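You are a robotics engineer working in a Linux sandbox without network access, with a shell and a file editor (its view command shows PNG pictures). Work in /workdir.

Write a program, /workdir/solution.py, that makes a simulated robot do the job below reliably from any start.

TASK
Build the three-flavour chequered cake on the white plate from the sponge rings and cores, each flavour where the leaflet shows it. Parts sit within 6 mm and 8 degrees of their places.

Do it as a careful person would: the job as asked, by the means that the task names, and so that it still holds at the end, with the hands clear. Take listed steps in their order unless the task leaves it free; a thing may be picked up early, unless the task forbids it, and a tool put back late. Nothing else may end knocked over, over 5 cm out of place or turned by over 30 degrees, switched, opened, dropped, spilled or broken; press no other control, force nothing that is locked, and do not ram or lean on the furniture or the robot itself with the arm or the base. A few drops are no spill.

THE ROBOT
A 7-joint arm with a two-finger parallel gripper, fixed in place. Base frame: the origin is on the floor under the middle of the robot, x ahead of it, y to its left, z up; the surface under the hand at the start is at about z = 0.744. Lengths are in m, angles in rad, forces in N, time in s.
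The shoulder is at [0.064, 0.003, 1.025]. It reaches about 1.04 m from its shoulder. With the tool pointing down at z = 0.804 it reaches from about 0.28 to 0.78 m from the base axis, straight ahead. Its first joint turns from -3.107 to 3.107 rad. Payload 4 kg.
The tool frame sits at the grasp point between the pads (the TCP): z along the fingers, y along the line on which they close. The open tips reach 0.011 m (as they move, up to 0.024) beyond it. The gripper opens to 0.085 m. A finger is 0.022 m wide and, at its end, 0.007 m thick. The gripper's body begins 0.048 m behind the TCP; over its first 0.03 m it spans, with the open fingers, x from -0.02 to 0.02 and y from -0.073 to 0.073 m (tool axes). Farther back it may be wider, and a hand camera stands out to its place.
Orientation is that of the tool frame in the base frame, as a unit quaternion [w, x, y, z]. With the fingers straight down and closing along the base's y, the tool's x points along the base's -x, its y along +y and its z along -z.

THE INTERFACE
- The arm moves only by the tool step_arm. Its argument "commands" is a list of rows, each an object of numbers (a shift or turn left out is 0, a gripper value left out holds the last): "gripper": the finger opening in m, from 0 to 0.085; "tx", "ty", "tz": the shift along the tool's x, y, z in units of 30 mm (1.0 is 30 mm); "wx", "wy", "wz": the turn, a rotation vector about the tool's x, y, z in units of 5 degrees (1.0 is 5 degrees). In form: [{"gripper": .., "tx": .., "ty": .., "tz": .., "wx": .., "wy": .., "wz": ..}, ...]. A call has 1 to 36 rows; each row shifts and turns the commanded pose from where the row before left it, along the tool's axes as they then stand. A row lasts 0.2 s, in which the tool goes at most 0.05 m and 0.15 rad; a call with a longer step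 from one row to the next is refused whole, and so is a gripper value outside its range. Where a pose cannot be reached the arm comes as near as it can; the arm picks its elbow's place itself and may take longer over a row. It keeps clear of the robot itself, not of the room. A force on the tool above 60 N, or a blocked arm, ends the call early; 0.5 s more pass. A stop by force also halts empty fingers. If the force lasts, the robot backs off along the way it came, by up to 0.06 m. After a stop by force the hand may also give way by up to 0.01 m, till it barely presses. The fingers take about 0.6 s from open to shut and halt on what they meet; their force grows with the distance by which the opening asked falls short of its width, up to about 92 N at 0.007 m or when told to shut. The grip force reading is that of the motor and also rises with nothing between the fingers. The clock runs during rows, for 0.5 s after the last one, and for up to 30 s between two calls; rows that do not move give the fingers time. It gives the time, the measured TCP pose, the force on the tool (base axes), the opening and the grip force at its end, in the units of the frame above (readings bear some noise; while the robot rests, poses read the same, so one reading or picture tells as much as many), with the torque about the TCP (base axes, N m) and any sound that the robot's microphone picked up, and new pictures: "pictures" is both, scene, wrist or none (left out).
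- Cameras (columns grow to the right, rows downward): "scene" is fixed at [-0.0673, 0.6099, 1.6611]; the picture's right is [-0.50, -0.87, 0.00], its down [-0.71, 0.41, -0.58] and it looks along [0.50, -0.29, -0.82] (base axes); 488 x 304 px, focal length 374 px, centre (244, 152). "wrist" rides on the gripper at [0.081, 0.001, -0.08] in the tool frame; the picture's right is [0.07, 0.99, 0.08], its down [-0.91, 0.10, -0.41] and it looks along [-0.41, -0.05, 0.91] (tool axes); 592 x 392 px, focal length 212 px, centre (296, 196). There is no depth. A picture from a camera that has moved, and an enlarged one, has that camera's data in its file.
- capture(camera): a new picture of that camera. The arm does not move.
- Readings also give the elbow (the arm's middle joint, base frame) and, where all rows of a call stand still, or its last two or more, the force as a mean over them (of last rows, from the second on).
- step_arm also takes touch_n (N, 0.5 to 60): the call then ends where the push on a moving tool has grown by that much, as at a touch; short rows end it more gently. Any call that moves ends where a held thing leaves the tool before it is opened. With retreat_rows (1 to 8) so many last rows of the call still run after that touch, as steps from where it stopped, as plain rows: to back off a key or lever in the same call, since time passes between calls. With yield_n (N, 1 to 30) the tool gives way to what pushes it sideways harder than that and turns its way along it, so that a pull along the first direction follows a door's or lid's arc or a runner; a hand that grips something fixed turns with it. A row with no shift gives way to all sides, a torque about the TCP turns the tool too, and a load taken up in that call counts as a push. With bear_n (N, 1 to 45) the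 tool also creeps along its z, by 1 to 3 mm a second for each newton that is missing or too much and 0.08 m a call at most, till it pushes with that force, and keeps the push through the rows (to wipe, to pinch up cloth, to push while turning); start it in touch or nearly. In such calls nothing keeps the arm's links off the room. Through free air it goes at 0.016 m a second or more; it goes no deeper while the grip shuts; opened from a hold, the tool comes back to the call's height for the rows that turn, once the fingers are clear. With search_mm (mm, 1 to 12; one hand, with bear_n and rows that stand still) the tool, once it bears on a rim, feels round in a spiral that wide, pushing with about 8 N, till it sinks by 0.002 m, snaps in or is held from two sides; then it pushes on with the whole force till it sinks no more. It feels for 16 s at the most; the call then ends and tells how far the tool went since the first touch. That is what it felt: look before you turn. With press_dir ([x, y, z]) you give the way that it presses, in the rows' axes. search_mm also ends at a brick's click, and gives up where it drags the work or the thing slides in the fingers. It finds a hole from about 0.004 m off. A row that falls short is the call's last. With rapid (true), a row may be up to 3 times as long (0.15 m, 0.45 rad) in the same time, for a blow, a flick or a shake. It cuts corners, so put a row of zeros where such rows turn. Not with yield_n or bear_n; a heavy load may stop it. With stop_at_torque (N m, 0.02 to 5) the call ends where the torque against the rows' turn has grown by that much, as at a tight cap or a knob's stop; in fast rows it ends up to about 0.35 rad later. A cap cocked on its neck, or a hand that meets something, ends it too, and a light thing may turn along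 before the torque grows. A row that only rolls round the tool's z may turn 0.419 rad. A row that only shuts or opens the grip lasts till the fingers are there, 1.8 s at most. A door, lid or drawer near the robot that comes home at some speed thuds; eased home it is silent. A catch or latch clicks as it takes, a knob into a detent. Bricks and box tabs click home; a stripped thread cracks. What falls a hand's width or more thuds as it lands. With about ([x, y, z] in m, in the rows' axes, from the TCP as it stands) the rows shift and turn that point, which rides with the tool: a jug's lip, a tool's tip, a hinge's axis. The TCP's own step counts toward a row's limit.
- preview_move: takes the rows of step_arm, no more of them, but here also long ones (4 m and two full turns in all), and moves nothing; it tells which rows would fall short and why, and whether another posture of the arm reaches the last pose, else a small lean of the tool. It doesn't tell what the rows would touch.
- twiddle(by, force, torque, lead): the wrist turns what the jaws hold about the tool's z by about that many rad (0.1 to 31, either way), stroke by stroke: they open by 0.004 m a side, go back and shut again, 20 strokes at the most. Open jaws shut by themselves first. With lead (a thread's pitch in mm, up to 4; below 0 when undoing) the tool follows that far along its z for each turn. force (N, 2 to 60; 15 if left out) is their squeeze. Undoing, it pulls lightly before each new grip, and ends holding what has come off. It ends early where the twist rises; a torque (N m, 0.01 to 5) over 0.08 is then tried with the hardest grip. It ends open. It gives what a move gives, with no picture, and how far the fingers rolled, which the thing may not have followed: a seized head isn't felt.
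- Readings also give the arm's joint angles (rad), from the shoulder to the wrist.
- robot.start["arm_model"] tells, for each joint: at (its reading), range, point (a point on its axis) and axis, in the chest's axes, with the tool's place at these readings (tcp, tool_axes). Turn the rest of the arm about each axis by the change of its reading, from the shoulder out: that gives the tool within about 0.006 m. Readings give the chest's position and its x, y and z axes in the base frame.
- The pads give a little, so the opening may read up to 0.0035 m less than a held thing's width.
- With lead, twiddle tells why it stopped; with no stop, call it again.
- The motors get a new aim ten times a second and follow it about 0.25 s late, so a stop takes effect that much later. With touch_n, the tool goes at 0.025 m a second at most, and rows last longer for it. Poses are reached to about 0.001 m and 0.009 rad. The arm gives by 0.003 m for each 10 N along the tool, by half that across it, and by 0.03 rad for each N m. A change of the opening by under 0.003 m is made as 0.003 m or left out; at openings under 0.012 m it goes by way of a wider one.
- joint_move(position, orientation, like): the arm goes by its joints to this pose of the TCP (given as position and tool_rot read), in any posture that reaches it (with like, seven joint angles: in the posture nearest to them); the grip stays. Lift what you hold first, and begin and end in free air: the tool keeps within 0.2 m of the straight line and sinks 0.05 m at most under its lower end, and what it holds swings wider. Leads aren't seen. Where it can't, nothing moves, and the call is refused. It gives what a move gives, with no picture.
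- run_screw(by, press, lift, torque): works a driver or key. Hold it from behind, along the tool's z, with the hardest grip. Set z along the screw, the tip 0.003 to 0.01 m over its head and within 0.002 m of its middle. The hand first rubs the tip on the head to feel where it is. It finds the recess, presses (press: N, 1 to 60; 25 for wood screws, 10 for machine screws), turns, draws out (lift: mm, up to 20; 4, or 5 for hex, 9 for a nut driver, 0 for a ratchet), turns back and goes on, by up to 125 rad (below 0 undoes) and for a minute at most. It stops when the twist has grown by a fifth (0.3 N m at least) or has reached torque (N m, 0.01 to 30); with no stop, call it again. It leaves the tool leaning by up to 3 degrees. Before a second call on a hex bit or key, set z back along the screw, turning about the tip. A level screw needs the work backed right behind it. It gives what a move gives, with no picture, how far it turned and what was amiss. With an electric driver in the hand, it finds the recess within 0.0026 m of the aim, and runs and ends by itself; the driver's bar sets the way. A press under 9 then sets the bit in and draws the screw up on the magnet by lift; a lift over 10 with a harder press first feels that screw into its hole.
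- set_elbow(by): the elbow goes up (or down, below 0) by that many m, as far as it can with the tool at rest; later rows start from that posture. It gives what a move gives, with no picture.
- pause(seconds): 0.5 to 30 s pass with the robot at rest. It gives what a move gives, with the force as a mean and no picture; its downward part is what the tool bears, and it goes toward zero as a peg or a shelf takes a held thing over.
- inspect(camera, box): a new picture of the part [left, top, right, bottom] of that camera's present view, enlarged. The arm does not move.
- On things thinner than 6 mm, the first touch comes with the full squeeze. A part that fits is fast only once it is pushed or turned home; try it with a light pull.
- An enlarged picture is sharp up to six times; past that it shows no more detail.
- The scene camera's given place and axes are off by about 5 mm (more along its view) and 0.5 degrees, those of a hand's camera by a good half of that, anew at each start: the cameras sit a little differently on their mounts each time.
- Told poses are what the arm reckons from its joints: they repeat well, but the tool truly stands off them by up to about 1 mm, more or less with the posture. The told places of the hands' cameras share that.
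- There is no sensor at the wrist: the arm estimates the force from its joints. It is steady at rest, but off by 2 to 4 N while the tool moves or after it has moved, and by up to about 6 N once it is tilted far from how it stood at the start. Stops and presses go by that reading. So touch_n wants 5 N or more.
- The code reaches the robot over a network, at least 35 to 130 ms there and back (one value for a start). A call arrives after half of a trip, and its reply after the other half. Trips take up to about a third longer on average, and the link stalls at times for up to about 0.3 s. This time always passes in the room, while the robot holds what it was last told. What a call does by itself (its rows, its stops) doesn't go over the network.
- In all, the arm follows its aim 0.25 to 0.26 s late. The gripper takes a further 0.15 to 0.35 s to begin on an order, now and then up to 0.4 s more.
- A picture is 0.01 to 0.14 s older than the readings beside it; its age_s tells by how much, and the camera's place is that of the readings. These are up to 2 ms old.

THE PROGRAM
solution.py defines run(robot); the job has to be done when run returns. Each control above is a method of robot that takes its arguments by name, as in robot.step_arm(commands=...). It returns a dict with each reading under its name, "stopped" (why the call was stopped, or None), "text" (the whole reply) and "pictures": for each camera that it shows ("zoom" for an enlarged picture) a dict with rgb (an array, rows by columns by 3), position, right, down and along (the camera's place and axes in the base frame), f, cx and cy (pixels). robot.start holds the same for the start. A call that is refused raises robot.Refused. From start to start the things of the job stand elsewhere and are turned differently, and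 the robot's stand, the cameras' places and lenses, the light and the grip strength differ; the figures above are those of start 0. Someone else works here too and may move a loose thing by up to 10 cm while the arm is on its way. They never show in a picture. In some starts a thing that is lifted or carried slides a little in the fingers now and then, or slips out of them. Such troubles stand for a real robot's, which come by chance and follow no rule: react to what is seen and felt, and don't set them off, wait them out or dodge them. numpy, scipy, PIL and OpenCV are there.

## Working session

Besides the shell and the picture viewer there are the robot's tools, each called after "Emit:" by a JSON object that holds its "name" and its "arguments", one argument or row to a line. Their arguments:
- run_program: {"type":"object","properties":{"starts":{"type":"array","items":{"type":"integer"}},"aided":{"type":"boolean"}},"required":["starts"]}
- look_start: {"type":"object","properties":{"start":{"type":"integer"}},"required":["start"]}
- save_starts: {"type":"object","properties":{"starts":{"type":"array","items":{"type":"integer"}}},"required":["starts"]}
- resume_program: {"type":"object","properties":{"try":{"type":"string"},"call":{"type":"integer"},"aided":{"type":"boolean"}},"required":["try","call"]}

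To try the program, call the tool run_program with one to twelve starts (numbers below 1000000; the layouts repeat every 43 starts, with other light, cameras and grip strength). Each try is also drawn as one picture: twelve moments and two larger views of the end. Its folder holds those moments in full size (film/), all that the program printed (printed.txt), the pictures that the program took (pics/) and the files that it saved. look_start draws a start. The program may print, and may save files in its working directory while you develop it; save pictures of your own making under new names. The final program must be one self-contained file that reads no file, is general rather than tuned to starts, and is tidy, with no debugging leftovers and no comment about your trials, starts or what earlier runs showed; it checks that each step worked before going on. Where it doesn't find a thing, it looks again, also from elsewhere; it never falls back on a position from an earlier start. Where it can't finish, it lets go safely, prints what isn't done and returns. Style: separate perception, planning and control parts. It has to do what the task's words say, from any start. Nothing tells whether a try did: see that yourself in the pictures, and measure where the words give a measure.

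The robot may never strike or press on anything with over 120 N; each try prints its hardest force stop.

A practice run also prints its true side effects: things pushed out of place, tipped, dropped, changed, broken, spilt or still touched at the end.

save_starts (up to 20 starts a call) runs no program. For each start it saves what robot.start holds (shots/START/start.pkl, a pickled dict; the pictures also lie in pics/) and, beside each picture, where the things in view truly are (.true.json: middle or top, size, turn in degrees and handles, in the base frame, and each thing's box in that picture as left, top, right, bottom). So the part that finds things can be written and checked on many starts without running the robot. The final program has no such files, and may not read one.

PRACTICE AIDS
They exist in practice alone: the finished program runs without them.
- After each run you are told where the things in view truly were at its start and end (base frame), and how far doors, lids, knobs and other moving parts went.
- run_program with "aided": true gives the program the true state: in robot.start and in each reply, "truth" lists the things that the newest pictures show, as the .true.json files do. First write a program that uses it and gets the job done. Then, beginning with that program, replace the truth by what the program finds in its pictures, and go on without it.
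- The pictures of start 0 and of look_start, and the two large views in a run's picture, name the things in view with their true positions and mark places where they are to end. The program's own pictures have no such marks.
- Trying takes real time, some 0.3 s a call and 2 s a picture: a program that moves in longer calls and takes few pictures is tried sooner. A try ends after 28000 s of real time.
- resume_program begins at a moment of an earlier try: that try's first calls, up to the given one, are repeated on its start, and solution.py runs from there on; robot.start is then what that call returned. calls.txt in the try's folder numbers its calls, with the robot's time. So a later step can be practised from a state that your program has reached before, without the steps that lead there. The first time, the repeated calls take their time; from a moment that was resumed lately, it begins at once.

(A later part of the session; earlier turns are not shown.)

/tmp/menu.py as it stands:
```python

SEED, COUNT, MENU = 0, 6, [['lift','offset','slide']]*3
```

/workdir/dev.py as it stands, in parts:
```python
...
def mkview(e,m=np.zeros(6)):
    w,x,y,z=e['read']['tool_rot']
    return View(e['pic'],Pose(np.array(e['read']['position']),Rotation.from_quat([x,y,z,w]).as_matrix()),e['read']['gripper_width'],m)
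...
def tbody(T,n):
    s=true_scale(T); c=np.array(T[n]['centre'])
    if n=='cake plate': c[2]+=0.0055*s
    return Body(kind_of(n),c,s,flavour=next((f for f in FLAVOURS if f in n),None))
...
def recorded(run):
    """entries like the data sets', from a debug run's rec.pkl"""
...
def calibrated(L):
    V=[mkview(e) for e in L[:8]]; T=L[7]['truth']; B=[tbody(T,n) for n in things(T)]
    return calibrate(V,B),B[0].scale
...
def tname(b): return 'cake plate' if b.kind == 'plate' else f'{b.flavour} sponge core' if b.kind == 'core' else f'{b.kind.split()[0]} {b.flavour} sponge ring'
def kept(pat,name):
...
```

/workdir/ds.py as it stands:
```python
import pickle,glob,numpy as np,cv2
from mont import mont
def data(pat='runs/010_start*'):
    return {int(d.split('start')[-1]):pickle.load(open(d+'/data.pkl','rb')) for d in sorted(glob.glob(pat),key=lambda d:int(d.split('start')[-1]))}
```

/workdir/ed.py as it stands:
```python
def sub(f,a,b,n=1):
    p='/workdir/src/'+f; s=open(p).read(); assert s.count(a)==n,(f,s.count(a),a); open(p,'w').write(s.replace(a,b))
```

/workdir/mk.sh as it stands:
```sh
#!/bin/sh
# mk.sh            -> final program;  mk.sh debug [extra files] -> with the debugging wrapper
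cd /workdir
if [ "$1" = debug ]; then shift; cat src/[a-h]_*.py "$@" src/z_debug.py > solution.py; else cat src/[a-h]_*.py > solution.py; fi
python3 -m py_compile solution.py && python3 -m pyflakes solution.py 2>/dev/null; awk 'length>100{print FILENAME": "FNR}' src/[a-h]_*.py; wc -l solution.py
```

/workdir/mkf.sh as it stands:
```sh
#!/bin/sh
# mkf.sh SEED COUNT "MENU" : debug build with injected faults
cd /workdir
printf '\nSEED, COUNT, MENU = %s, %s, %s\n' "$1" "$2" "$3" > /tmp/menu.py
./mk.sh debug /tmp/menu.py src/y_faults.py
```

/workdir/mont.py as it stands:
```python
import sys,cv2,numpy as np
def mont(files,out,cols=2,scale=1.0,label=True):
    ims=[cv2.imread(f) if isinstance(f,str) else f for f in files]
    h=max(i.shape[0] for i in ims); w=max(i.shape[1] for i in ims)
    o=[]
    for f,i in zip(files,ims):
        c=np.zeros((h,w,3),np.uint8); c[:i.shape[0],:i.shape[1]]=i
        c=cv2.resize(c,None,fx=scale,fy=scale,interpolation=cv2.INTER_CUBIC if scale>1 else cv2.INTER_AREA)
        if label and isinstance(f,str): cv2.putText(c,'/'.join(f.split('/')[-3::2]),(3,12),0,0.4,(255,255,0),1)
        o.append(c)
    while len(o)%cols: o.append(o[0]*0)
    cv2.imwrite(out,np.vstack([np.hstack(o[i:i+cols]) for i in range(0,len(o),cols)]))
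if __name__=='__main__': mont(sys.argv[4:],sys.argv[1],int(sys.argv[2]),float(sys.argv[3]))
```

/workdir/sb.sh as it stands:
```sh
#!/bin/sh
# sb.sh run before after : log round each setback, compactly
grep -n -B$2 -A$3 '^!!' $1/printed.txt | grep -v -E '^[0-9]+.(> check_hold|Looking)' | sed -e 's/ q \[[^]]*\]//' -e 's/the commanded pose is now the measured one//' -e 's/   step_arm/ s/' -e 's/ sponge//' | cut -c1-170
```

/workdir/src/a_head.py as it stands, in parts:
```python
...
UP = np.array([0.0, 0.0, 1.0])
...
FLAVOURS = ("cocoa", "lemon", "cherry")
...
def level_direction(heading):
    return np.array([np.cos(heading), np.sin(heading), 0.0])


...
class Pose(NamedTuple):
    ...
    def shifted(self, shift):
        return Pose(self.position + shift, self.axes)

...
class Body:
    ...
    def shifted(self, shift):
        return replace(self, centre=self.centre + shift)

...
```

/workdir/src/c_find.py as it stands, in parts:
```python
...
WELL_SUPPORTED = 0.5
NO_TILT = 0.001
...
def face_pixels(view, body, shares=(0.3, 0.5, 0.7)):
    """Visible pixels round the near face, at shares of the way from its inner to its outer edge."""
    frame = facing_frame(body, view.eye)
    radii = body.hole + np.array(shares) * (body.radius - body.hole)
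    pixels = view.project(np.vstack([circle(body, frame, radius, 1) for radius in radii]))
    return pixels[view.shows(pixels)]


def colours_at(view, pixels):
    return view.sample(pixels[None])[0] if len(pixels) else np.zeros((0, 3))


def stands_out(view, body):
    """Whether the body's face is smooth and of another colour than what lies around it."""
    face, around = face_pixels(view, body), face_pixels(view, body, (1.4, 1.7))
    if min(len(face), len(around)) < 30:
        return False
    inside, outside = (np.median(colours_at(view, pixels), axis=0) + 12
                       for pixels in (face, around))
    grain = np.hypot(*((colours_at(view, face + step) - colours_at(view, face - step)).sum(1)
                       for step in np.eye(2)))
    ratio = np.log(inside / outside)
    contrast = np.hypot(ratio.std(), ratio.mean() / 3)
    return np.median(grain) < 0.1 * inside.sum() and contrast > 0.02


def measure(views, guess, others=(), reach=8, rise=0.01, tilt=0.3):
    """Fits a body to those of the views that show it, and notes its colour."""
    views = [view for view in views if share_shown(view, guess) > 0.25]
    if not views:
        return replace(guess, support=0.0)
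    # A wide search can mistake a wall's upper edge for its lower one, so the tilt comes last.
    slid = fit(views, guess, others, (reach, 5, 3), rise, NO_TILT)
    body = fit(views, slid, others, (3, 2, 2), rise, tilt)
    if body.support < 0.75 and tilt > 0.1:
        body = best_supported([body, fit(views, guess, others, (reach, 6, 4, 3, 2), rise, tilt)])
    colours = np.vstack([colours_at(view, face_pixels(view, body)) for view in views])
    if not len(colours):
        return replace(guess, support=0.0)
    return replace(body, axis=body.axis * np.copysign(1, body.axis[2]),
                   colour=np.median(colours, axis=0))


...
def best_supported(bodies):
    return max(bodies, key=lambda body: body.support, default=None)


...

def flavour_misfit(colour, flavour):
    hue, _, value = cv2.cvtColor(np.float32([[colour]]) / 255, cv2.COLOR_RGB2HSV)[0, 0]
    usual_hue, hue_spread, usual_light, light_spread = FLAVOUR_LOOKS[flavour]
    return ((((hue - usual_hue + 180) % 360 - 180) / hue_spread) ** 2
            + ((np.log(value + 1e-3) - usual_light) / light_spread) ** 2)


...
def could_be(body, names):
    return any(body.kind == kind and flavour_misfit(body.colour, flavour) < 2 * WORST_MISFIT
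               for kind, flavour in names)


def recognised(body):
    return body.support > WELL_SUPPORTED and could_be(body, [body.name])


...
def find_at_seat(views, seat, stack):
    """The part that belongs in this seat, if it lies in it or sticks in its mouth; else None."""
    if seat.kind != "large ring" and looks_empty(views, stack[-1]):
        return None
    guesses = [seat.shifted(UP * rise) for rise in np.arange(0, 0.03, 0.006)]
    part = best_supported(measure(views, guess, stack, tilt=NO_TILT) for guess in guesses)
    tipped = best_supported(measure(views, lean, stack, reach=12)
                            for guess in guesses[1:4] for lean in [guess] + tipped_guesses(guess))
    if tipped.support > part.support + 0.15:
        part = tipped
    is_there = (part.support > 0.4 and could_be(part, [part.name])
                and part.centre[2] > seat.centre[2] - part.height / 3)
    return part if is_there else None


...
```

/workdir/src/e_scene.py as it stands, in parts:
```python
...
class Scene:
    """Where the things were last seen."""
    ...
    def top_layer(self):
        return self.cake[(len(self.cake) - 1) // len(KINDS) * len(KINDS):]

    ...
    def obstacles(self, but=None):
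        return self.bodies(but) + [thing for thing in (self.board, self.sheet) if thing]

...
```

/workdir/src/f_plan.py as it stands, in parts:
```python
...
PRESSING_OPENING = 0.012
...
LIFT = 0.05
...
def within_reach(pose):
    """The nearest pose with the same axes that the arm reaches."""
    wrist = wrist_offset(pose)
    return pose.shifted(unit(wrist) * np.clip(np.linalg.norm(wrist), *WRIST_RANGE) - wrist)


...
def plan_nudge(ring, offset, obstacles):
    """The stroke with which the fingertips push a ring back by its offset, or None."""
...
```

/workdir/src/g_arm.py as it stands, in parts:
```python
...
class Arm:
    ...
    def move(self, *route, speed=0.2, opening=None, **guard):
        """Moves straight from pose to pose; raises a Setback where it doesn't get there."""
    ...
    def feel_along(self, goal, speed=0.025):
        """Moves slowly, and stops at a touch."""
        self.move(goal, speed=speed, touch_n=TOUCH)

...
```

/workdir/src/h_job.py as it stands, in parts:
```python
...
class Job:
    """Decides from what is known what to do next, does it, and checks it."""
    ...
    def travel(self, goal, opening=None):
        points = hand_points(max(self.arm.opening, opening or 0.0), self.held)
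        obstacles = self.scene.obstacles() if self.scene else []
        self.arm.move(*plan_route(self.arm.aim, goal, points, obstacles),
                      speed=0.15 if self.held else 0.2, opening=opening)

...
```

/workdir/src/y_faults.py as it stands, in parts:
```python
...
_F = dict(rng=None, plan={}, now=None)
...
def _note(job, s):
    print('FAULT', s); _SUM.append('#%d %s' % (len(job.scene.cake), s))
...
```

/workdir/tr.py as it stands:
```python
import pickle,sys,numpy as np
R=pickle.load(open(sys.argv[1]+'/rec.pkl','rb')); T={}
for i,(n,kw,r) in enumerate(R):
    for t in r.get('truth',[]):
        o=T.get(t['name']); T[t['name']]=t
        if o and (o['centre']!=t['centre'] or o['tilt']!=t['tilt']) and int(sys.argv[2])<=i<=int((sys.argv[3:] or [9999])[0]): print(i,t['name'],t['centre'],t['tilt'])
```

```bash
cd /workdir; cat grips.py; python3 grips.py 'runs/019_start*'; cat > t19.py <<'EOF'
from dev import *
import collections
S=collections.defaultdict(list)
def flav(c): return min(FLAVOURS,key=lambda f:flavour_misfit(c,f))
def share(V,b):
    out=[]
    for v in V:
        C=colours_at(v,face_pixels(v,b))
        out.append(np.mean([flav(c)==b.flavour for c in C[::3]]) if len(C) else np.nan)
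    return np.round(out,2)
calls=list(kept('runs/018_start*','find_at_seat'))
for (d,V,((seat,),stack),T),nxt in zip(calls,calls[1:]+[None]):
    r=find_at_seat(V,seat,stack)
    S['pos',seat.kind].append((round(r.support,2),seat.flavour[:2],flav(r.colour)==seat.flavour,min(share(V,r))))
    if nxt and nxt[0]==d and nxt[2][0][0].name!=seat.name:
        (s2,),st2=nxt[2]; sh=stack[0].centre-st2[0].centre
        r=find_at_seat(V,s2.shifted(sh),[b.shifted(sh) for b in st2])
        S['neg',s2.kind].append(r and (round(r.support,2),s2.flavour[:2],flav(r.colour)==s2.flavour,min(share(V,r)),((r.centre-s2.centre-sh)*1e3).round().tolist()))
for k,v in S.items():
    if k[0]=='pos': print(k,len(v),'low sup',sorted(v)[:4],'low share',sorted(v,key=lambda x:x[3])[:4])
    else: print(k,len(v),[x for x in v if x])
EOF
export OMP_NUM_THREADS=1 OPENBLAS_NUM_THREADS=1; python3 t19.py | sed 's/np.float64//g'
```

```text
import pickle,glob,sys,numpy as np
for d in sorted(glob.glob(sys.argv[1]),key=lambda d:int(d.split('start')[-1])):
    R=pickle.load(open(d+'/rec.pkl','rb')); T={}; out=None
    for n,kw,r in R:
        T.update({t['name']:t for t in r.get('truth',[])})
        g=[c['gripper'] for c in kw.get('commands',[]) if 'gripper' in c]
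        if g:
            if out: print(out); out=None
            D=[t['size'][0] for k,t in T.items() if 'core' in k]
            if len(kw['commands'])==1 and D and -0.004<g[0]-D[0]<0.001: out='%s D%.0f ask %.1f:'%(d[-7:],D[0]*1e3,g[0]*1e3)
        if out and n!='capture': out+=' %.1f/%.1f%s'%(r['gripper_width']*1e3,r['finger_force'],'!' if r['stopped'] else '')
start25 D47 ask 45.0: 45.2/1.4 45.2/0.6 45.2/0.1 45.2/1.3 45.2/0.8 45.2/0.4
start25 D47 ask 45.0: 45.5/0.8 45.5/0.4 45.5/0.6
start25 D47 ask 45.0: 45.5/0.1 45.5/0.1 45.5/0.1
start25 D47 ask 45.0: 45.5/0.5 45.5/1.0 45.5/0.7 45.5/0.0 45.5/0.8 45.5/0.2
start25 D47 ask 45.0: 45.5/0.1 45.5/1.4 45.5/0.3 45.5/0.7 45.5/0.8 45.5/1.8! 46.1/1.5 46.1/1.6 46.1/1.5 46.1/1.8 46.1/1.1
start25 D47 ask 45.0: 45.5/1.2 45.5/0.9 45.5/0.6 45.5/0.6 45.5/0.9 45.5/0.8
start26 D47 ask 45.5: 45.5/1.0 45.5/0.3 45.5/0.6 45.5/0.8 45.5/0.5 45.5/1.0! 45.5/0.3 45.5/0.3 45.5/0.6 45.5/0.3
start26 D47 ask 45.5: 46.0/0.4 46.0/0.0 46.0/0.3
start26 D47 ask 45.5: 46.0/0.3 46.0/0.1 46.0/0.0
start26 D47 ask 45.5: 46.0/0.9 46.0/1.0 46.0/0.6 46.0/1.4 46.0/1.0 46.0/0.5
start28 D43 ask 41.6: 42.5/0.7 42.5/1.1 42.5/0.6 42.5/0.8 42.5/0.9 42.5/1.1
start28 D43 ask 41.6: 40.8/6.7 42.5/0.6 42.5/0.1! 42.5/0.8 42.5/0.5 42.5/0.8 42.5/0.2
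start28 D43 ask 41.6: 41.1/7.3 42.5/0.6 42.5/0.5! 42.5/0.9 42.5/0.8 42.5/0.3 42.5/0.6 42.5/1.0
start28 D43 ask 41.6: 41.5/1.0 41.5/1.0 41.5/1.4 41.5/1.3 41.5/1.0 41.5/1.0
start28 D43 ask 41.6: 41.5/0.8 41.5/0.0 41.5/0.5 41.5/0.9 41.5/1.1 41.5/0.8
start29 D43 ask 41.1: 41.6/0.8 41.6/1.5 41.6/1.5 41.6/1.6 41.6/1.0 41.6/1.3 41.6/1.3
start29 D43 ask 41.1: 41.6/1.8 41.6/1.7 41.6/1.7 41.6/1.3 41.6/1.0 41.6/1.1
start29 D43 ask 41.1: 41.6/1.0 41.6/0.9 41.6/1.3 41.6/1.3 41.6/1.0 41.6/1.3
start29 D43 ask 41.1: 41.6/1.2 41.6/1.9 41.6/1.7
start29 D43 ask 41.1: 41.2/0.0 41.6/0.3 41.2/0.0
start29 D43 ask 41.1: 41.6/2.0 41.6/1.9 41.6/1.5 41.6/1.7 41.6/1.4 41.6/1.5
('pos', 'large ring') 30 low sup [(0.73, 'le', True, (1.0)), (0.74, 'co', True, (1.0)), (0.8, 'ch', True, (1.0)), (0.81, 'le', True, (1.0))] low share [(0.85, 'co', True, (1.0)), (0.82, 'le', True, (1.0)), (0.85, 'ch', True, (1.0)), (0.88, 'ch', True, (1.0))]
('neg', 'small ring') 30 []
('pos', 'small ring') 30 low sup [(0.62, 'co', True, (1.0)), (0.63, 'co', True, (1.0)), (0.64, 'co', True, (1.0)), (0.67, 'co', True, (1.0))] low share [(0.81, 'ch', True, (0.98)), (0.86, 'le', True, (1.0)), (0.77, 'ch', True, (1.0)), (0.7, 'co', True, (1.0))]
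('neg', 'core') 30 []
('pos', 'core') 31 low sup [(0.53, 'co', True, (1.0)), (0.62, 'co', True, (1.0)), (0.65, 'co', True, (1.0)), (0.65, 'co', True, (1.0))] low share [(0.82, 'ch', True, (1.0)), (0.67, 'co', True, (1.0)), (0.67, 'co', True, (1.0)), (0.89, 'le', True, (1.0))]
('neg', 'large ring') 20 [(0.4, 'ch', False, (0.0), [-0.0, -0.0, -4.0]), (0.41, 'le', False, (0.03), [0.0, -0.0, -4.0]), (0.48, 'co', True, (0.43), [-0.0, 1.0, -3.0]), (0.41, 'ch', False, (0.05), [-1.0, -0.0, -2.0]), (0.4, 'ch', False, (0.12), [-1.0, -0.0, -0.0]), (0.4, 'co', False, (0.23), [-1.0, -2.0, -1.0]), (0.44, 'ch', False, (0.02), [-0.0, -0.0, -3.0]), (0.47, 'co', False, (0.24), [-0.0, -0.0, -3.0]), (0.43, 'ch', False, (0.03), [-1.0, -2.0, -1.0]), (0.4, 'co', True, (0.37), [-1.0, -1.0, -1.0]), (0.42, 'ch', False, (0.03), [-0.0, -1.0, -1.0]), (0.43, 'ch', False, (0.03), [0.0, 1.0, -4.0]), (0.46, 'co', False, (0.05), [-0.0, 0.0, -2.0]), (0.43, 'ch', False, (0.0), [-1.0, -0.0, -4.0])]
```

```bash
cd /workdir && cat > t20.py <<'EOF'
from dev import *
import collections
S=collections.defaultdict(list)
def con(a,b):
    r=np.log((a+12)/(b+12)); return np.hypot(r.std(-1),r.mean(-1)/3)
def m(V,b,c): return round(float(max(np.percentile(con(colours_at(v,face_pixels(v,b)),c),75) for v in V)),3)
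def raw(V,seat,stack):
    return best_supported(measure(V, seat.shifted(UP*r), stack, tilt=NO_TILT) for r in np.arange(0,0.03,0.006))
calls=list(kept('runs/018_start*','find_at_seat'))
for (d,V,((seat,),stack),T),nxt in zip(calls,calls[1:]+[None]):
    r=raw(V,seat,stack)
    S['pos',seat.kind].append((m(V,r,seat.colour),round(r.support,2),seat.flavour[:2]))
    if nxt and nxt[0]==d and nxt[2][0][0].name!=seat.name:
        (s2,),st2=nxt[2]; sh=stack[0].centre-st2[0].centre
        r=raw(V,s2.shifted(sh),[b.shifted(sh) for b in st2])
        S['neg',s2.kind].append((m(V,r,s2.colour),round(r.support,2),s2.flavour[:2]))
for k,v in S.items():
    v=sorted(v); print(k,len(v),v[len(v)//2],v[-5:] if k[0]=='pos' else v[:8])
for d in sorted(glob.glob('runs/018_start*')):
    L=recorded(d); mo,s=calibrated(L); V=[mkview(e,mo) for e in L[4:8]]; T=L[7]['truth']; sc=Scene(tbody(T,'cake plate')); out=[]
    for f in FLAVOURS:
        p=measure([mkview(e,mo) for e in L[:4]],tbody(T,f'large {f} sponge ring')); seat=sc.seat(p); r=raw(V[:2],seat,sc.stack); out.append((m(V[:2],r,seat.colour),round(r.support,2)))
    print(d,out)
EOF
export OMP_NUM_THREADS=1 OPENBLAS_NUM_THREADS=1; python3 t20.py | sed 's/np.float64//g'
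```

```text
('pos', 'large ring') 30 (0.074, 0.89, 'co') [(0.125, 0.86, 'le'), (0.144, 0.84, 'ch'), (0.148, 0.8, 'ch'), (0.185, 0.81, 'le'), (0.232, 0.86, 'le')]
('neg', 'small ring') 30 (0.506, 0.32, 'le') [(0.224, 0.41, 'co'), (0.241, 0.43, 'co'), (0.252, 0.48, 'co'), (0.273, 0.47, 'co'), (0.286, 0.47, 'co'), (0.292, 0.48, 'co'), (0.299, 0.42, 'co'), (0.31, 0.48, 'co')]
('pos', 'small ring') 30 (0.08, 0.83, 'ch') [(0.136, 0.7, 'co'), (0.15, 0.92, 'le'), (0.159, 0.9, 'le'), (0.187, 0.9, 'le'), (0.208, 0.91, 'le')]
('neg', 'core') 30 (0.599, 0.68, 'le') [(0.195, 0.7, 'co'), (0.201, 0.68, 'co'), (0.229, 0.74, 'co'), (0.246, 0.67, 'co'), (0.246, 0.7, 'co'), (0.264, 0.69, 'co'), (0.271, 0.68, 'co'), (0.324, 0.68, 'co')]
('pos', 'core') 31 (0.061, 0.91, 'le') [(0.131, 0.88, 'le'), (0.136, 0.89, 'le'), (0.14, 0.89, 'ch'), (0.188, 0.8, 'ch'), (0.308, 0.9, 'le')]
('neg', 'large ring') 20 (0.421, 0.41, 'ch') [(0.286, 0.4, 'ch'), (0.288, 0.41, 'le'), (0.335, 0.35, 'le'), (0.339, 0.44, 'ch'), (0.344, 0.36, 'le'), (0.364, 0.39, 'le'), (0.372, 0.48, 'co'), (0.387, 0.4, 'ch')]
runs/018_start15 [(0.659, 0.13), (0.38, 0.13), (0.336, 0.13)]
runs/018_start16 [(0.584, 0.12), (0.353, 0.12), (0.332, 0.12)]
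runs/018_start17 [(0.61, 0.11), (0.404, 0.11), (0.404, 0.11)]
runs/018_start18 [(0.719, 0.11), (0.354, 0.11), (0.328, 0.11)]
runs/018_start19 [(0.701, 0.24), (0.356, 0.24), (0.301, 0.24)]
runs/018_start20 [(0.602, 0.12), (0.375, 0.12), (0.301, 0.12)]
runs/018_start21 [(0.647, 0.12), (0.373, 0.12), (0.327, 0.12)]
runs/018_start22 [(0.614, 0.14), (0.658, 0.14), (0.518, 0.14)]
runs/018_start23 [(0.657, 0.25), (0.394, 0.25), (0.371, 0.25)]
runs/018_start24 [(0.608, 0.26), (0.376, 0.26), (0.482, 0.26)]
```

```bash
cd /workdir && python3 - <<'EOF'
from ed import sub
sub('c_find.py','''def flavour_misfit(colour, flavour):
    hue, _, value = cv2.cvtColor(np.float32([[colour]]) / 255, cv2.COLOR_RGB2HSV)[0, 0]
''','''def flavour_misfit(colours, flavour):
    """How unlike the flavour a colour, or each of several colours, looks."""
    hsv = cv2.cvtColor(np.float32(colours).reshape(1, -1, 3) / 255, cv2.COLOR_RGB2HSV)
    hue, _, value = hsv.reshape(colours.shape).T
''')
sub('c_find.py','''def recognised(body):
''','''def shows_its_flavour(views, body):
    """Whether most of the body's face looks more like its own flavour than like another."""
    colours = face_colours(views, body)
    nearest = np.argmin([flavour_misfit(colours, flavour) for flavour in FLAVOURS], axis=0)
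    return np.mean(nearest == FLAVOURS.index(body.flavour)) > 0.7


def recognised(body):
''')
sub('c_find.py','''def stands_out(view, body):
''','''def face_colours(views, body):
    return np.vstack([colours_at(view, face_pixels(view, body)) for view in views])


def stands_out(view, body):
''')
sub('c_find.py','''    colours = np.vstack([colours_at(view, face_pixels(view, body)) for view in views])
    if not len(colours):''','''    colours = face_colours(views, body)
    if not len(colours):''')
sub('c_find.py','''    is_there = (part.support > 0.4 and could_be(part, [part.name])
                and part.centre[2] > seat.centre[2] - part.height / 3)
''','''    is_there = (part.support > (WELL_SUPPORTED if part.hole else 0.4)
                and part.centre[2] > seat.centre[2] - part.height / 3
                and shows_its_flavour(views, part))
''')
EOF
export OMP_NUM_THREADS=1 OPENBLAS_NUM_THREADS=1; python3 t19.py | sed 's/np.float64//g' | cut -c1-200
cat > t21.py <<'EOF'
from dev import *
for d,V,((seat,),stack),T in kept(sys.argv[1],'find_at_seat'):
    r=find_at_seat(V,seat,stack); tb=tbody(T,tname(seat)); t=T[tname(seat)]['tilt']
    if r is None or np.linalg.norm(seat.centre-tb.centre)>0.003 or np.linalg.norm(r.centre-tb.centre)>0.0045:
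        print(d,V[0].tag,seat.name,'true off',((tb.centre-seat.centre)*1e3).round(),t,'| err',r and (((r.centre-tb.centre)*1e3).round(1),round(np.degrees(r.tilt)),round(r.support,2)))
EOF
python3 t21.py 'runs/019_start*'; ./sb.sh runs/019_start26 6 22 | head -75
```

```text
('pos', 'large ring') 30 low sup [(0.73, 'le', True, (1.0)), (0.74, 'co', True, (1.0)), (0.8, 'ch', True, (1.0)), (0.81, 'le', True, (1.0))] low share [(0.85, 'co', True, (1.0)), (0.82, 'le', True, (1
('neg', 'small ring') 30 []
('pos', 'small ring') 30 low sup [(0.62, 'co', True, (1.0)), (0.63, 'co', True, (1.0)), (0.64, 'co', True, (1.0)), (0.67, 'co', True, (1.0))] low share [(0.81, 'ch', True, (0.98)), (0.86, 'le', True, 
('neg', 'core') 30 []
('pos', 'core') 31 low sup [(0.53, 'co', True, (1.0)), (0.62, 'co', True, (1.0)), (0.65, 'co', True, (1.0)), (0.65, 'co', True, (1.0))] low share [(0.82, 'ch', True, (1.0)), (0.67, 'co', True, (1.0)),
('neg', 'large ring') 20 []
019_start25 125 ('large ring', 'lemon') true off [ 5. -3. -0.] 0 | err (array([-0.7,  0.1,  0.3]), 0, 0.87)
019_start25 261 ('large ring', 'cherry') true off [-1020.   213.  -819.] 0 | err None
019_start26 261 ('small ring', 'lemon') true off [-500.  -18. -739.] 90 | err None
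019_start26 272 ('small ring', 'lemon') true off [-499.  -18. -739.] 90 | err None
019_start26 285 ('small ring', 'lemon') true off [-499.  -18. -739.] 90 | err None
019_start26 296 ('small ring', 'lemon') true off [-499.  -18. -739.] 90 | err None
019_start26 307 ('small ring', 'lemon') true off [-499.  -18. -739.] 90 | err None
019_start26 318 ('small ring', 'lemon') true off [-499.  -18. -739.] 90 | err None
019_start26 331 ('small ring', 'lemon') true off [-499.  -18. -739.] 90 | err None
019_start26 342 ('small ring', 'lemon') true off [-499.  -18. -739.] 90 | err None
019_start28 112 ('large ring', 'cocoa') true off [ 6.  2. -0.] 0 | err (array([-0.6, -0.1, -0.2]), 0, 0.89)
019_start28 196 ('core', 'lemon') true off [ 1.  0. 17.] 30 | err (array([ 0.3,  0.1, -0.1]), 30, 0.87)
019_start28 274 ('large ring', 'cherry') true off [-1.  6. -0.] 0 | err (array([-0.4, -0.7,  0.2]), 0, 0.88)
019_start29 254 ('large ring', 'cherry') true off [-4. -7.  1.] 0 | err (array([ 0.7,  0.6, -0.9]), 0, 0.86)
97-< check_hold 0.0s small cocoa ring err [ 0.4 -0.1 -0. ] sup 0.95 tilt 0/0 in hand [-0.5 -0.2 19.8]
98-< find_stack 0.0s [-0.5  0.1 -0. ]
99-> put []
100-FAULT offset [ 3. -3.]
101- s 3 105.2 [0.6886, -0.0703, 0.846] w 0.0269 0.0 F [0.8, 0.6, -0.4] 
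102- s 11 107.4 [0.6887, -0.0697, 0.8191] w 0.0269 0.0 F [-0.6, 0.5, 0.0] stopped in row 8: the force on the tool changed by as much as was asked; the commanded pose now 
103:!! stopped in row 8: the force on the tool changed by as much as was asked; the commanded pose now lies on the row's line, as far along as the tool got
105-> back_off []
106- s 7 109.3 [0.6887, -0.0702, 0.8696] w 0.0265 0.1 F [-0.3, 1.1, -0.5] 
107-   pic 63
109-< check_hold 0.0s small cocoa ring err [ 0.3 -0.4 -0.3] sup 0.94 tilt 9/9 in hand [ 0.7  2.1 18.9]
110-> deliver []
111- s 7 111.4 [0.6864, -0.0674, 0.8448] w 0.0265 0.0 F [1.5, 0.7, -2.1] 
112-   pic 65
114-< check_hold 0.0s small cocoa ring err [ 0.  -0.3 -0. ] sup 0.91 tilt 0/0 in hand [ 1.2  2.  18.7]
115-< find_stack 0.0s [ 2.4 -2.9 -0. ]
116- s 5 113.1 [0.6881, -0.0695, 0.845] w 0.0265 0.1 F [1.0, 1.0, -1.3] 
117-   pic 67
119-< check_hold 0.0s small cocoa ring err [ 0.7  0.7 -0.8] sup 0.92 tilt 0/0 in hand [ 1.1  1.9 18.7]
120-< find_stack 0.0s [-0.   0.1 -0. ]
121-> put []
122- s 3 114.3 [0.6893, -0.0699, 0.8446] w 0.0265 0.1 F [1.1, -0.4, 0.1] 
123- s 11 117.1 [0.6888, -0.0702, 0.8007] w 0.0265 0.1 F [1.2, -1.6, 0.2] 
124- s 1 118.3 [0.6889, -0.0702, 0.8006] w 0.0152 0.1 F [1.2, -1.7, 0.8] 
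125-   pause 0 119.3 [0.6888, -0.0701, 0.8005] w 0.0152 0.1 F [1.3, -1.4, 0.8] 
--
160-< check_hold 0.0s cherry core err [0.7 0.7 0.2] sup 0.90 tilt 0/0 in hand [-0.8 -0.3 26.1]
161-< find_stack 0.0s [-0.2  0.3  0. ]
162-> put []
163-FAULT offset [-4. -6.]
164- s 3 147.6 [0.6818, -0.076, 0.8525] w 0.0455 0.5 F [0.6, 1.0, -0.5] 
165- s 10 149.7 [0.682, -0.076, 0.8305] w 0.0455 1.0 F [1.8, 0.7, -1.2] stopped in row 8: the force on the tool changed by as much as was asked; the commanded pose now li
166:!! stopped in row 8: the force on the tool changed by as much as was asked; the commanded pose now lies on the row's line, as far along as the tool got
168-> back_off []
169- s 7 151.7 [0.6821, -0.076, 0.881] w 0.0455 0.3 F [-0.1, -0.2, -0.2] 
170-   pic 94
172-< keeps_its_place 0.0s True
173-< check_hold 0.0s cherry core err [ 1.6  1.2 -1. ] sup 0.90 tilt 0/4 in hand [-0.8 -0.3 26.1]
174-> deliver []
175- s 5 153.3 [0.6863, -0.07, 0.8526] w 0.0455 0.3 F [0.9, -0.8, 0.1] 
176-   pic 96
178-< keeps_its_place 0.0s True
179-< check_hold 0.0s cherry core err [ 1.8  1.2 -1.4] sup 0.90 tilt 0/4 in hand [-0.8 -0.3 26.1]
180-< find_stack 0.0s [-0.1  0.2  0. ]
181-> put []
182- s 3 154.6 [0.6864, -0.0701, 0.853] w 0.0455 0.6 F [0.7, -0.9, -0.1] 
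183- s 10 157.2 [0.6859, -0.0706, 0.8168] w 0.0455 0.3 F [-1.0, -0.6, 0.0] 
184- s 1 158.3 [0.686, -0.0706, 0.817] w 0.0531 0.1 F [-1.0, -0.6, 0.3] 
185-   pause 0 159.4 [0.686, -0.0706, 0.817] w 0.0536 0.0 F [-1.1, -0.7, 0.3] 
186- s 5 161.0 [0.6855, -0.0705, 0.8574] w 0.0531 0.1 F [1.0, -0.8, 0.0] 
187-> check_seat []
188-> look_at_cake []
--
294-FAULT lift
295- s 1 247.6 [0.5412, 0.0025, 0.8463] w 0.0541 0.0 F [-0.9, -0.3, -0.9] 
296-   pause 0 248.7 [0.5412, 0.0025, 0.8463] w 0.0541 0.1 F [-0.7, -0.2, -0.8] 
297-   pause 0 250.3 [0.5412, 0.0025, 0.8463] w 0.0541 0.1 F [-0.9, -0.2, -0.9] 
298- s 1 251.4 [0.5412, 0.0025, 0.8463] w 0.046 0.3 F [-0.9, -0.2, -1.0] 
299-   pause 0 252.5 [0.5412, 0.0025, 0.8463] w 0.046 0.1 F [-0.9, -0.3, -1.0] 
300:!! left
302-> back_off []
303- s 7 254.5 [0.5405, 0.0027, 0.8965] w 0.046 0.0 F [0.3, -0.8, -0.5] 
304-   pic 170
306-< keeps_its_place 0.0s False
307:!! the lemon core is not in the fingers
308-> fetch [('core', 'lemon')]
309- s 7 256.7 [0.4564, 0.0525, 0.8733] w 0.0849 0.1 F [-1.3, -1.6, 0.3] 
310-   pic 172
311- s 7 258.7 [0.4921, -0.0827, 0.8738] w 0.0849 0.1 F [0.4, 1.7, 0.1] 
312-   pic 174
313-< plan_grasp 0.2s lemon core err [ 1.2  0.2 -0.3] sup 0.89 tilt 0/0 lean 0 twist -70 pitch 0
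314- s 17 263.0 [0.5416, 0.0013, 0.8243] w 0.058 0.0 F [0.5, -0.6, -1.3] 
315-   pic 176
316-> grasp []
317- s 3 264.3 [0.5416, 0.0015, 0.8254] w 0.058 0.1 F [-0.4, -0.4, -1.6] 
```

```bash
cd /workdir && grep -n -A12 'FAULT slide' runs/019_start25/printed.txt | sed -e 's/ q \[[^]]*\]//' | cut -c1-150; python3 tr.py runs/019_start25 25 50; grep -n -A10 'FAULT slide .3' runs/019_start29/printed.txt | sed -e 's/ q \[[^]]*\]//' | cut -c1-150;  python3 tr.py runs/019_start29 180 205; grep -n -A42 'FAULT offset . 1' runs/019_start25/printed.txt | grep -v -E 'pic|> check_hold|Looking'| sed -e 's/ q \[[^]]*\]//' | cut -c1-150
```

```text
46:FAULT slide [1. 1. 7.] 6
47-   step_arm 3 66.5 [0.646, 0.4785, 0.828] w 0.0563 0.1 F [-0.5, 0.8, 0.5] 
48-   step_arm 10 69.1 [0.6465, 0.4788, 0.7894] w 0.0563 0.1 F [-0.3, 0.6, 1.9] 
49-   step_arm 1 70.2 [0.6472, 0.4794, 0.7907] w 0.0739 0.1 F [-0.8, 0.5, 3.8] 
50-   pause 0 71.3 [0.6472, 0.4794, 0.7907] w 0.0739 0.0 F [-0.4, 0.8, 4.4] 
51-   step_arm 6 73.6 [0.6455, 0.4783, 0.8324] w 0.0745 0.0 F [-1.7, 0.8, 0.3] 
52-   pic 34
53-> check_hold []
54-!! the cocoa large ring is not in the fingers
55-Looking again: the cocoa large ring is not in the fingers.
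56-> back_off []
57-   step_arm 7 75.9 [0.6461, 0.4779, 0.8812] w 0.0745 0.0 F [-1.0, 0.8, -1.5] 
58-> fetch [('large ring', 'cocoa')]
31 large cocoa sponge ring [0.647, 0.479, 0.771] 0
33 large cocoa sponge ring [0.647, 0.478, 0.771] 0
46 large cocoa sponge ring [0.647, 0.477, 0.821] 0
47 large cocoa sponge ring [0.647, 0.478, 0.821] 0
48 large cocoa sponge ring [0.641, 0.214, 0.827] 0
50 large cocoa sponge ring [0.643, 0.213, 0.828] 0
306:FAULT slide [3. 1. 6.] 7
307-   step_arm 3 307.1 [0.4898, 0.1604, 0.825] w 0.004 0.0 F [0.5, -0.4, 1.8] 
308-   step_arm 10 309.8 [0.4897, 0.1604, 0.7884] w 0.004 0.0 F [0.8, 0.3, 1.8] 
309-   step_arm 1 310.8 [0.4899, 0.1603, 0.7896] w 0.022 0.0 F [0.0, 1.0, 3.5] 
310-   pause 0 311.9 [0.4899, 0.1603, 0.7896] w 0.022 0.0 F [0.1, 1.2, 3.8] 
311-   step_arm 6 313.8 [0.4867, 0.1597, 0.8324] w 0.022 0.1 F [1.5, -0.2, 0.7] 
312-   pic 186
313-> check_hold []
314-!! the cherry small ring is not in the fingers
315-Looking again: the cherry small ring is not in the fingers.
316-> back_off []
183 small cherry sponge ring [0.49, 0.16, 0.763] 0
198 small cherry sponge ring [0.489, 0.159, 0.814] 0
199 small cherry sponge ring [0.489, 0.16, 0.814] 0
200 small cherry sponge ring [0.63, 0.02, 0.839] 0
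203 small cherry sponge ring [0.63, 0.02, 0.797] 0
204 small cherry sponge ring [0.63, 0.02, 0.796] 0
517:FAULT offset [ 1. -4.]
518-   step_arm 3 440.4 [0.6449, 0.2091, 0.9058] w 0.0455 0.8 F [0.1, 1.3, 0.8] 
519-   step_arm 10 442.9 [0.6448, 0.2094, 0.8765] w 0.0455 1.8 F [-0.5, 1.7, -0.3] stopped in row 9: the force on the tool changed by as much as was a
520-!! stopped in row 9: the force on the tool changed by as much as was asked; the commanded pose now lies on the row's line, as far along as the too
522-> back_off []
523-   step_arm 7 444.8 [0.6448, 0.209, 0.9261] w 0.0461 1.5 F [0.3, 1.4, -0.2] 
526-< keeps_its_place 0.0s False
527-< check_hold 0.0s lemon sponge core err [-1.6 -1.2 -2.6] sup 0.76 tilt 0/14 in hand [-1.1  2.  24.7]
528-> deliver []
529-   step_arm 5 446.5 [0.6442, 0.2154, 0.9037] w 0.0461 1.6 F [0.8, 0.1, 0.8] 
532-< keeps_its_place 0.0s True
533-< check_hold 0.0s lemon sponge core err [-1.2 -0.8 -3. ] sup 0.76 tilt 0/14 in hand [-1.1  2.  24.7]
534-< find_stack 0.0s [ 0.6 -0.7 -0. ]
535-> set_down []
536-   step_arm 15 450.3 [0.6362, -0.0866, 0.8433] w 0.0461 1.5 F [0.1, 1.1, 0.4] 
539-< keeps_its_place 0.0s True
540-< check_hold 0.0s lemon sponge core err [-1.3 -0.3 -3.4] sup 0.76 tilt 0/14 in hand [-1.1  2.  24.7]
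541-> put []
542-   step_arm 3 451.6 [0.6361, -0.0867, 0.843] w 0.0461 1.8 F [0.0, 0.3, -0.6] 
543-   step_arm 11 454.3 [0.6364, -0.0865, 0.7975] w 0.0461 1.1 F [-2.0, 1.1, 1.6] 
544-   step_arm 1 455.5 [0.6364, -0.0865, 0.7975] w 0.0536 0.0 F [-2.0, 1.1, 1.8] 
545-   pause 0 456.6 [0.6364, -0.0865, 0.7975] w 0.0536 0.1 F [-2.0, 1.1, 1.8] 
546-   step_arm 5 458.2 [0.6367, -0.0865, 0.8381] w 0.0536 0.1 F [0.3, 0.3, -1.5] 
547-!! the lemon core needs another grip
549-> back_off []
550-   step_arm 7 460.1 [0.6372, -0.0872, 0.8879] w 0.0536 0.1 F [0.0, 0.6, 0.2] 
551-> fetch [('core', 'lemon')]
552-   step_arm 7 462.1 [0.597, 0.0039, 0.9013] w 0.0853 0.0 F [-0.2, -0.2, 0.6] 
554-   step_arm 7 464.2 [0.542, -0.1255, 0.9018] w 0.0853 0.0 F [1.7, 0.1, 1.1] 
556-< plan_grasp 0.2s lemon sponge core err [-0.2  0.8  0.2] sup 0.89 tilt 0/0 lean 0 twist 0 pitch 0
557-   step_arm 8 466.8 [0.6362, -0.0891, 0.8254] w 0.0571 0.1 F [0.0, 0.4, 1.0] 
559-> grasp []
```

```bash
cd /workdir && cat >> src/y_faults.py <<'EOF'
_seat0 = Job.check_seat
def _seat(job):
    if _F['now'] == 'push':
        _F['now'] = None; scene, arm = job.scene, job.arm
        for _ in range(10):
            d = level_direction(_F['rng'].uniform(0, 6.3)) * _F['rng'].uniform(0.005, 0.010)
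            stroke = plan_nudge(scene.top_layer[0], d, scene.obstacles())
            if stroke: break
        if stroke:
            _note(job, 'push %s' % (-d[:2] * 1e3).round())
            above = within_reach(stroke.hover.shifted(UP * LIFT))
            job.travel(above, PRESSING_OPENING); arm.feel_along(stroke.hover); arm.feel_along(stroke.end, speed=0.01); arm.move(stroke.hover, above, speed=0.08)
        else: _note(job, 'no push')
    return _seat0(job)
Job.check_seat = _seat
EOF
./mkf.sh 0 6 "[['offset'],['push'],['push','carry']]"
```

```text
1839 solution.py
```

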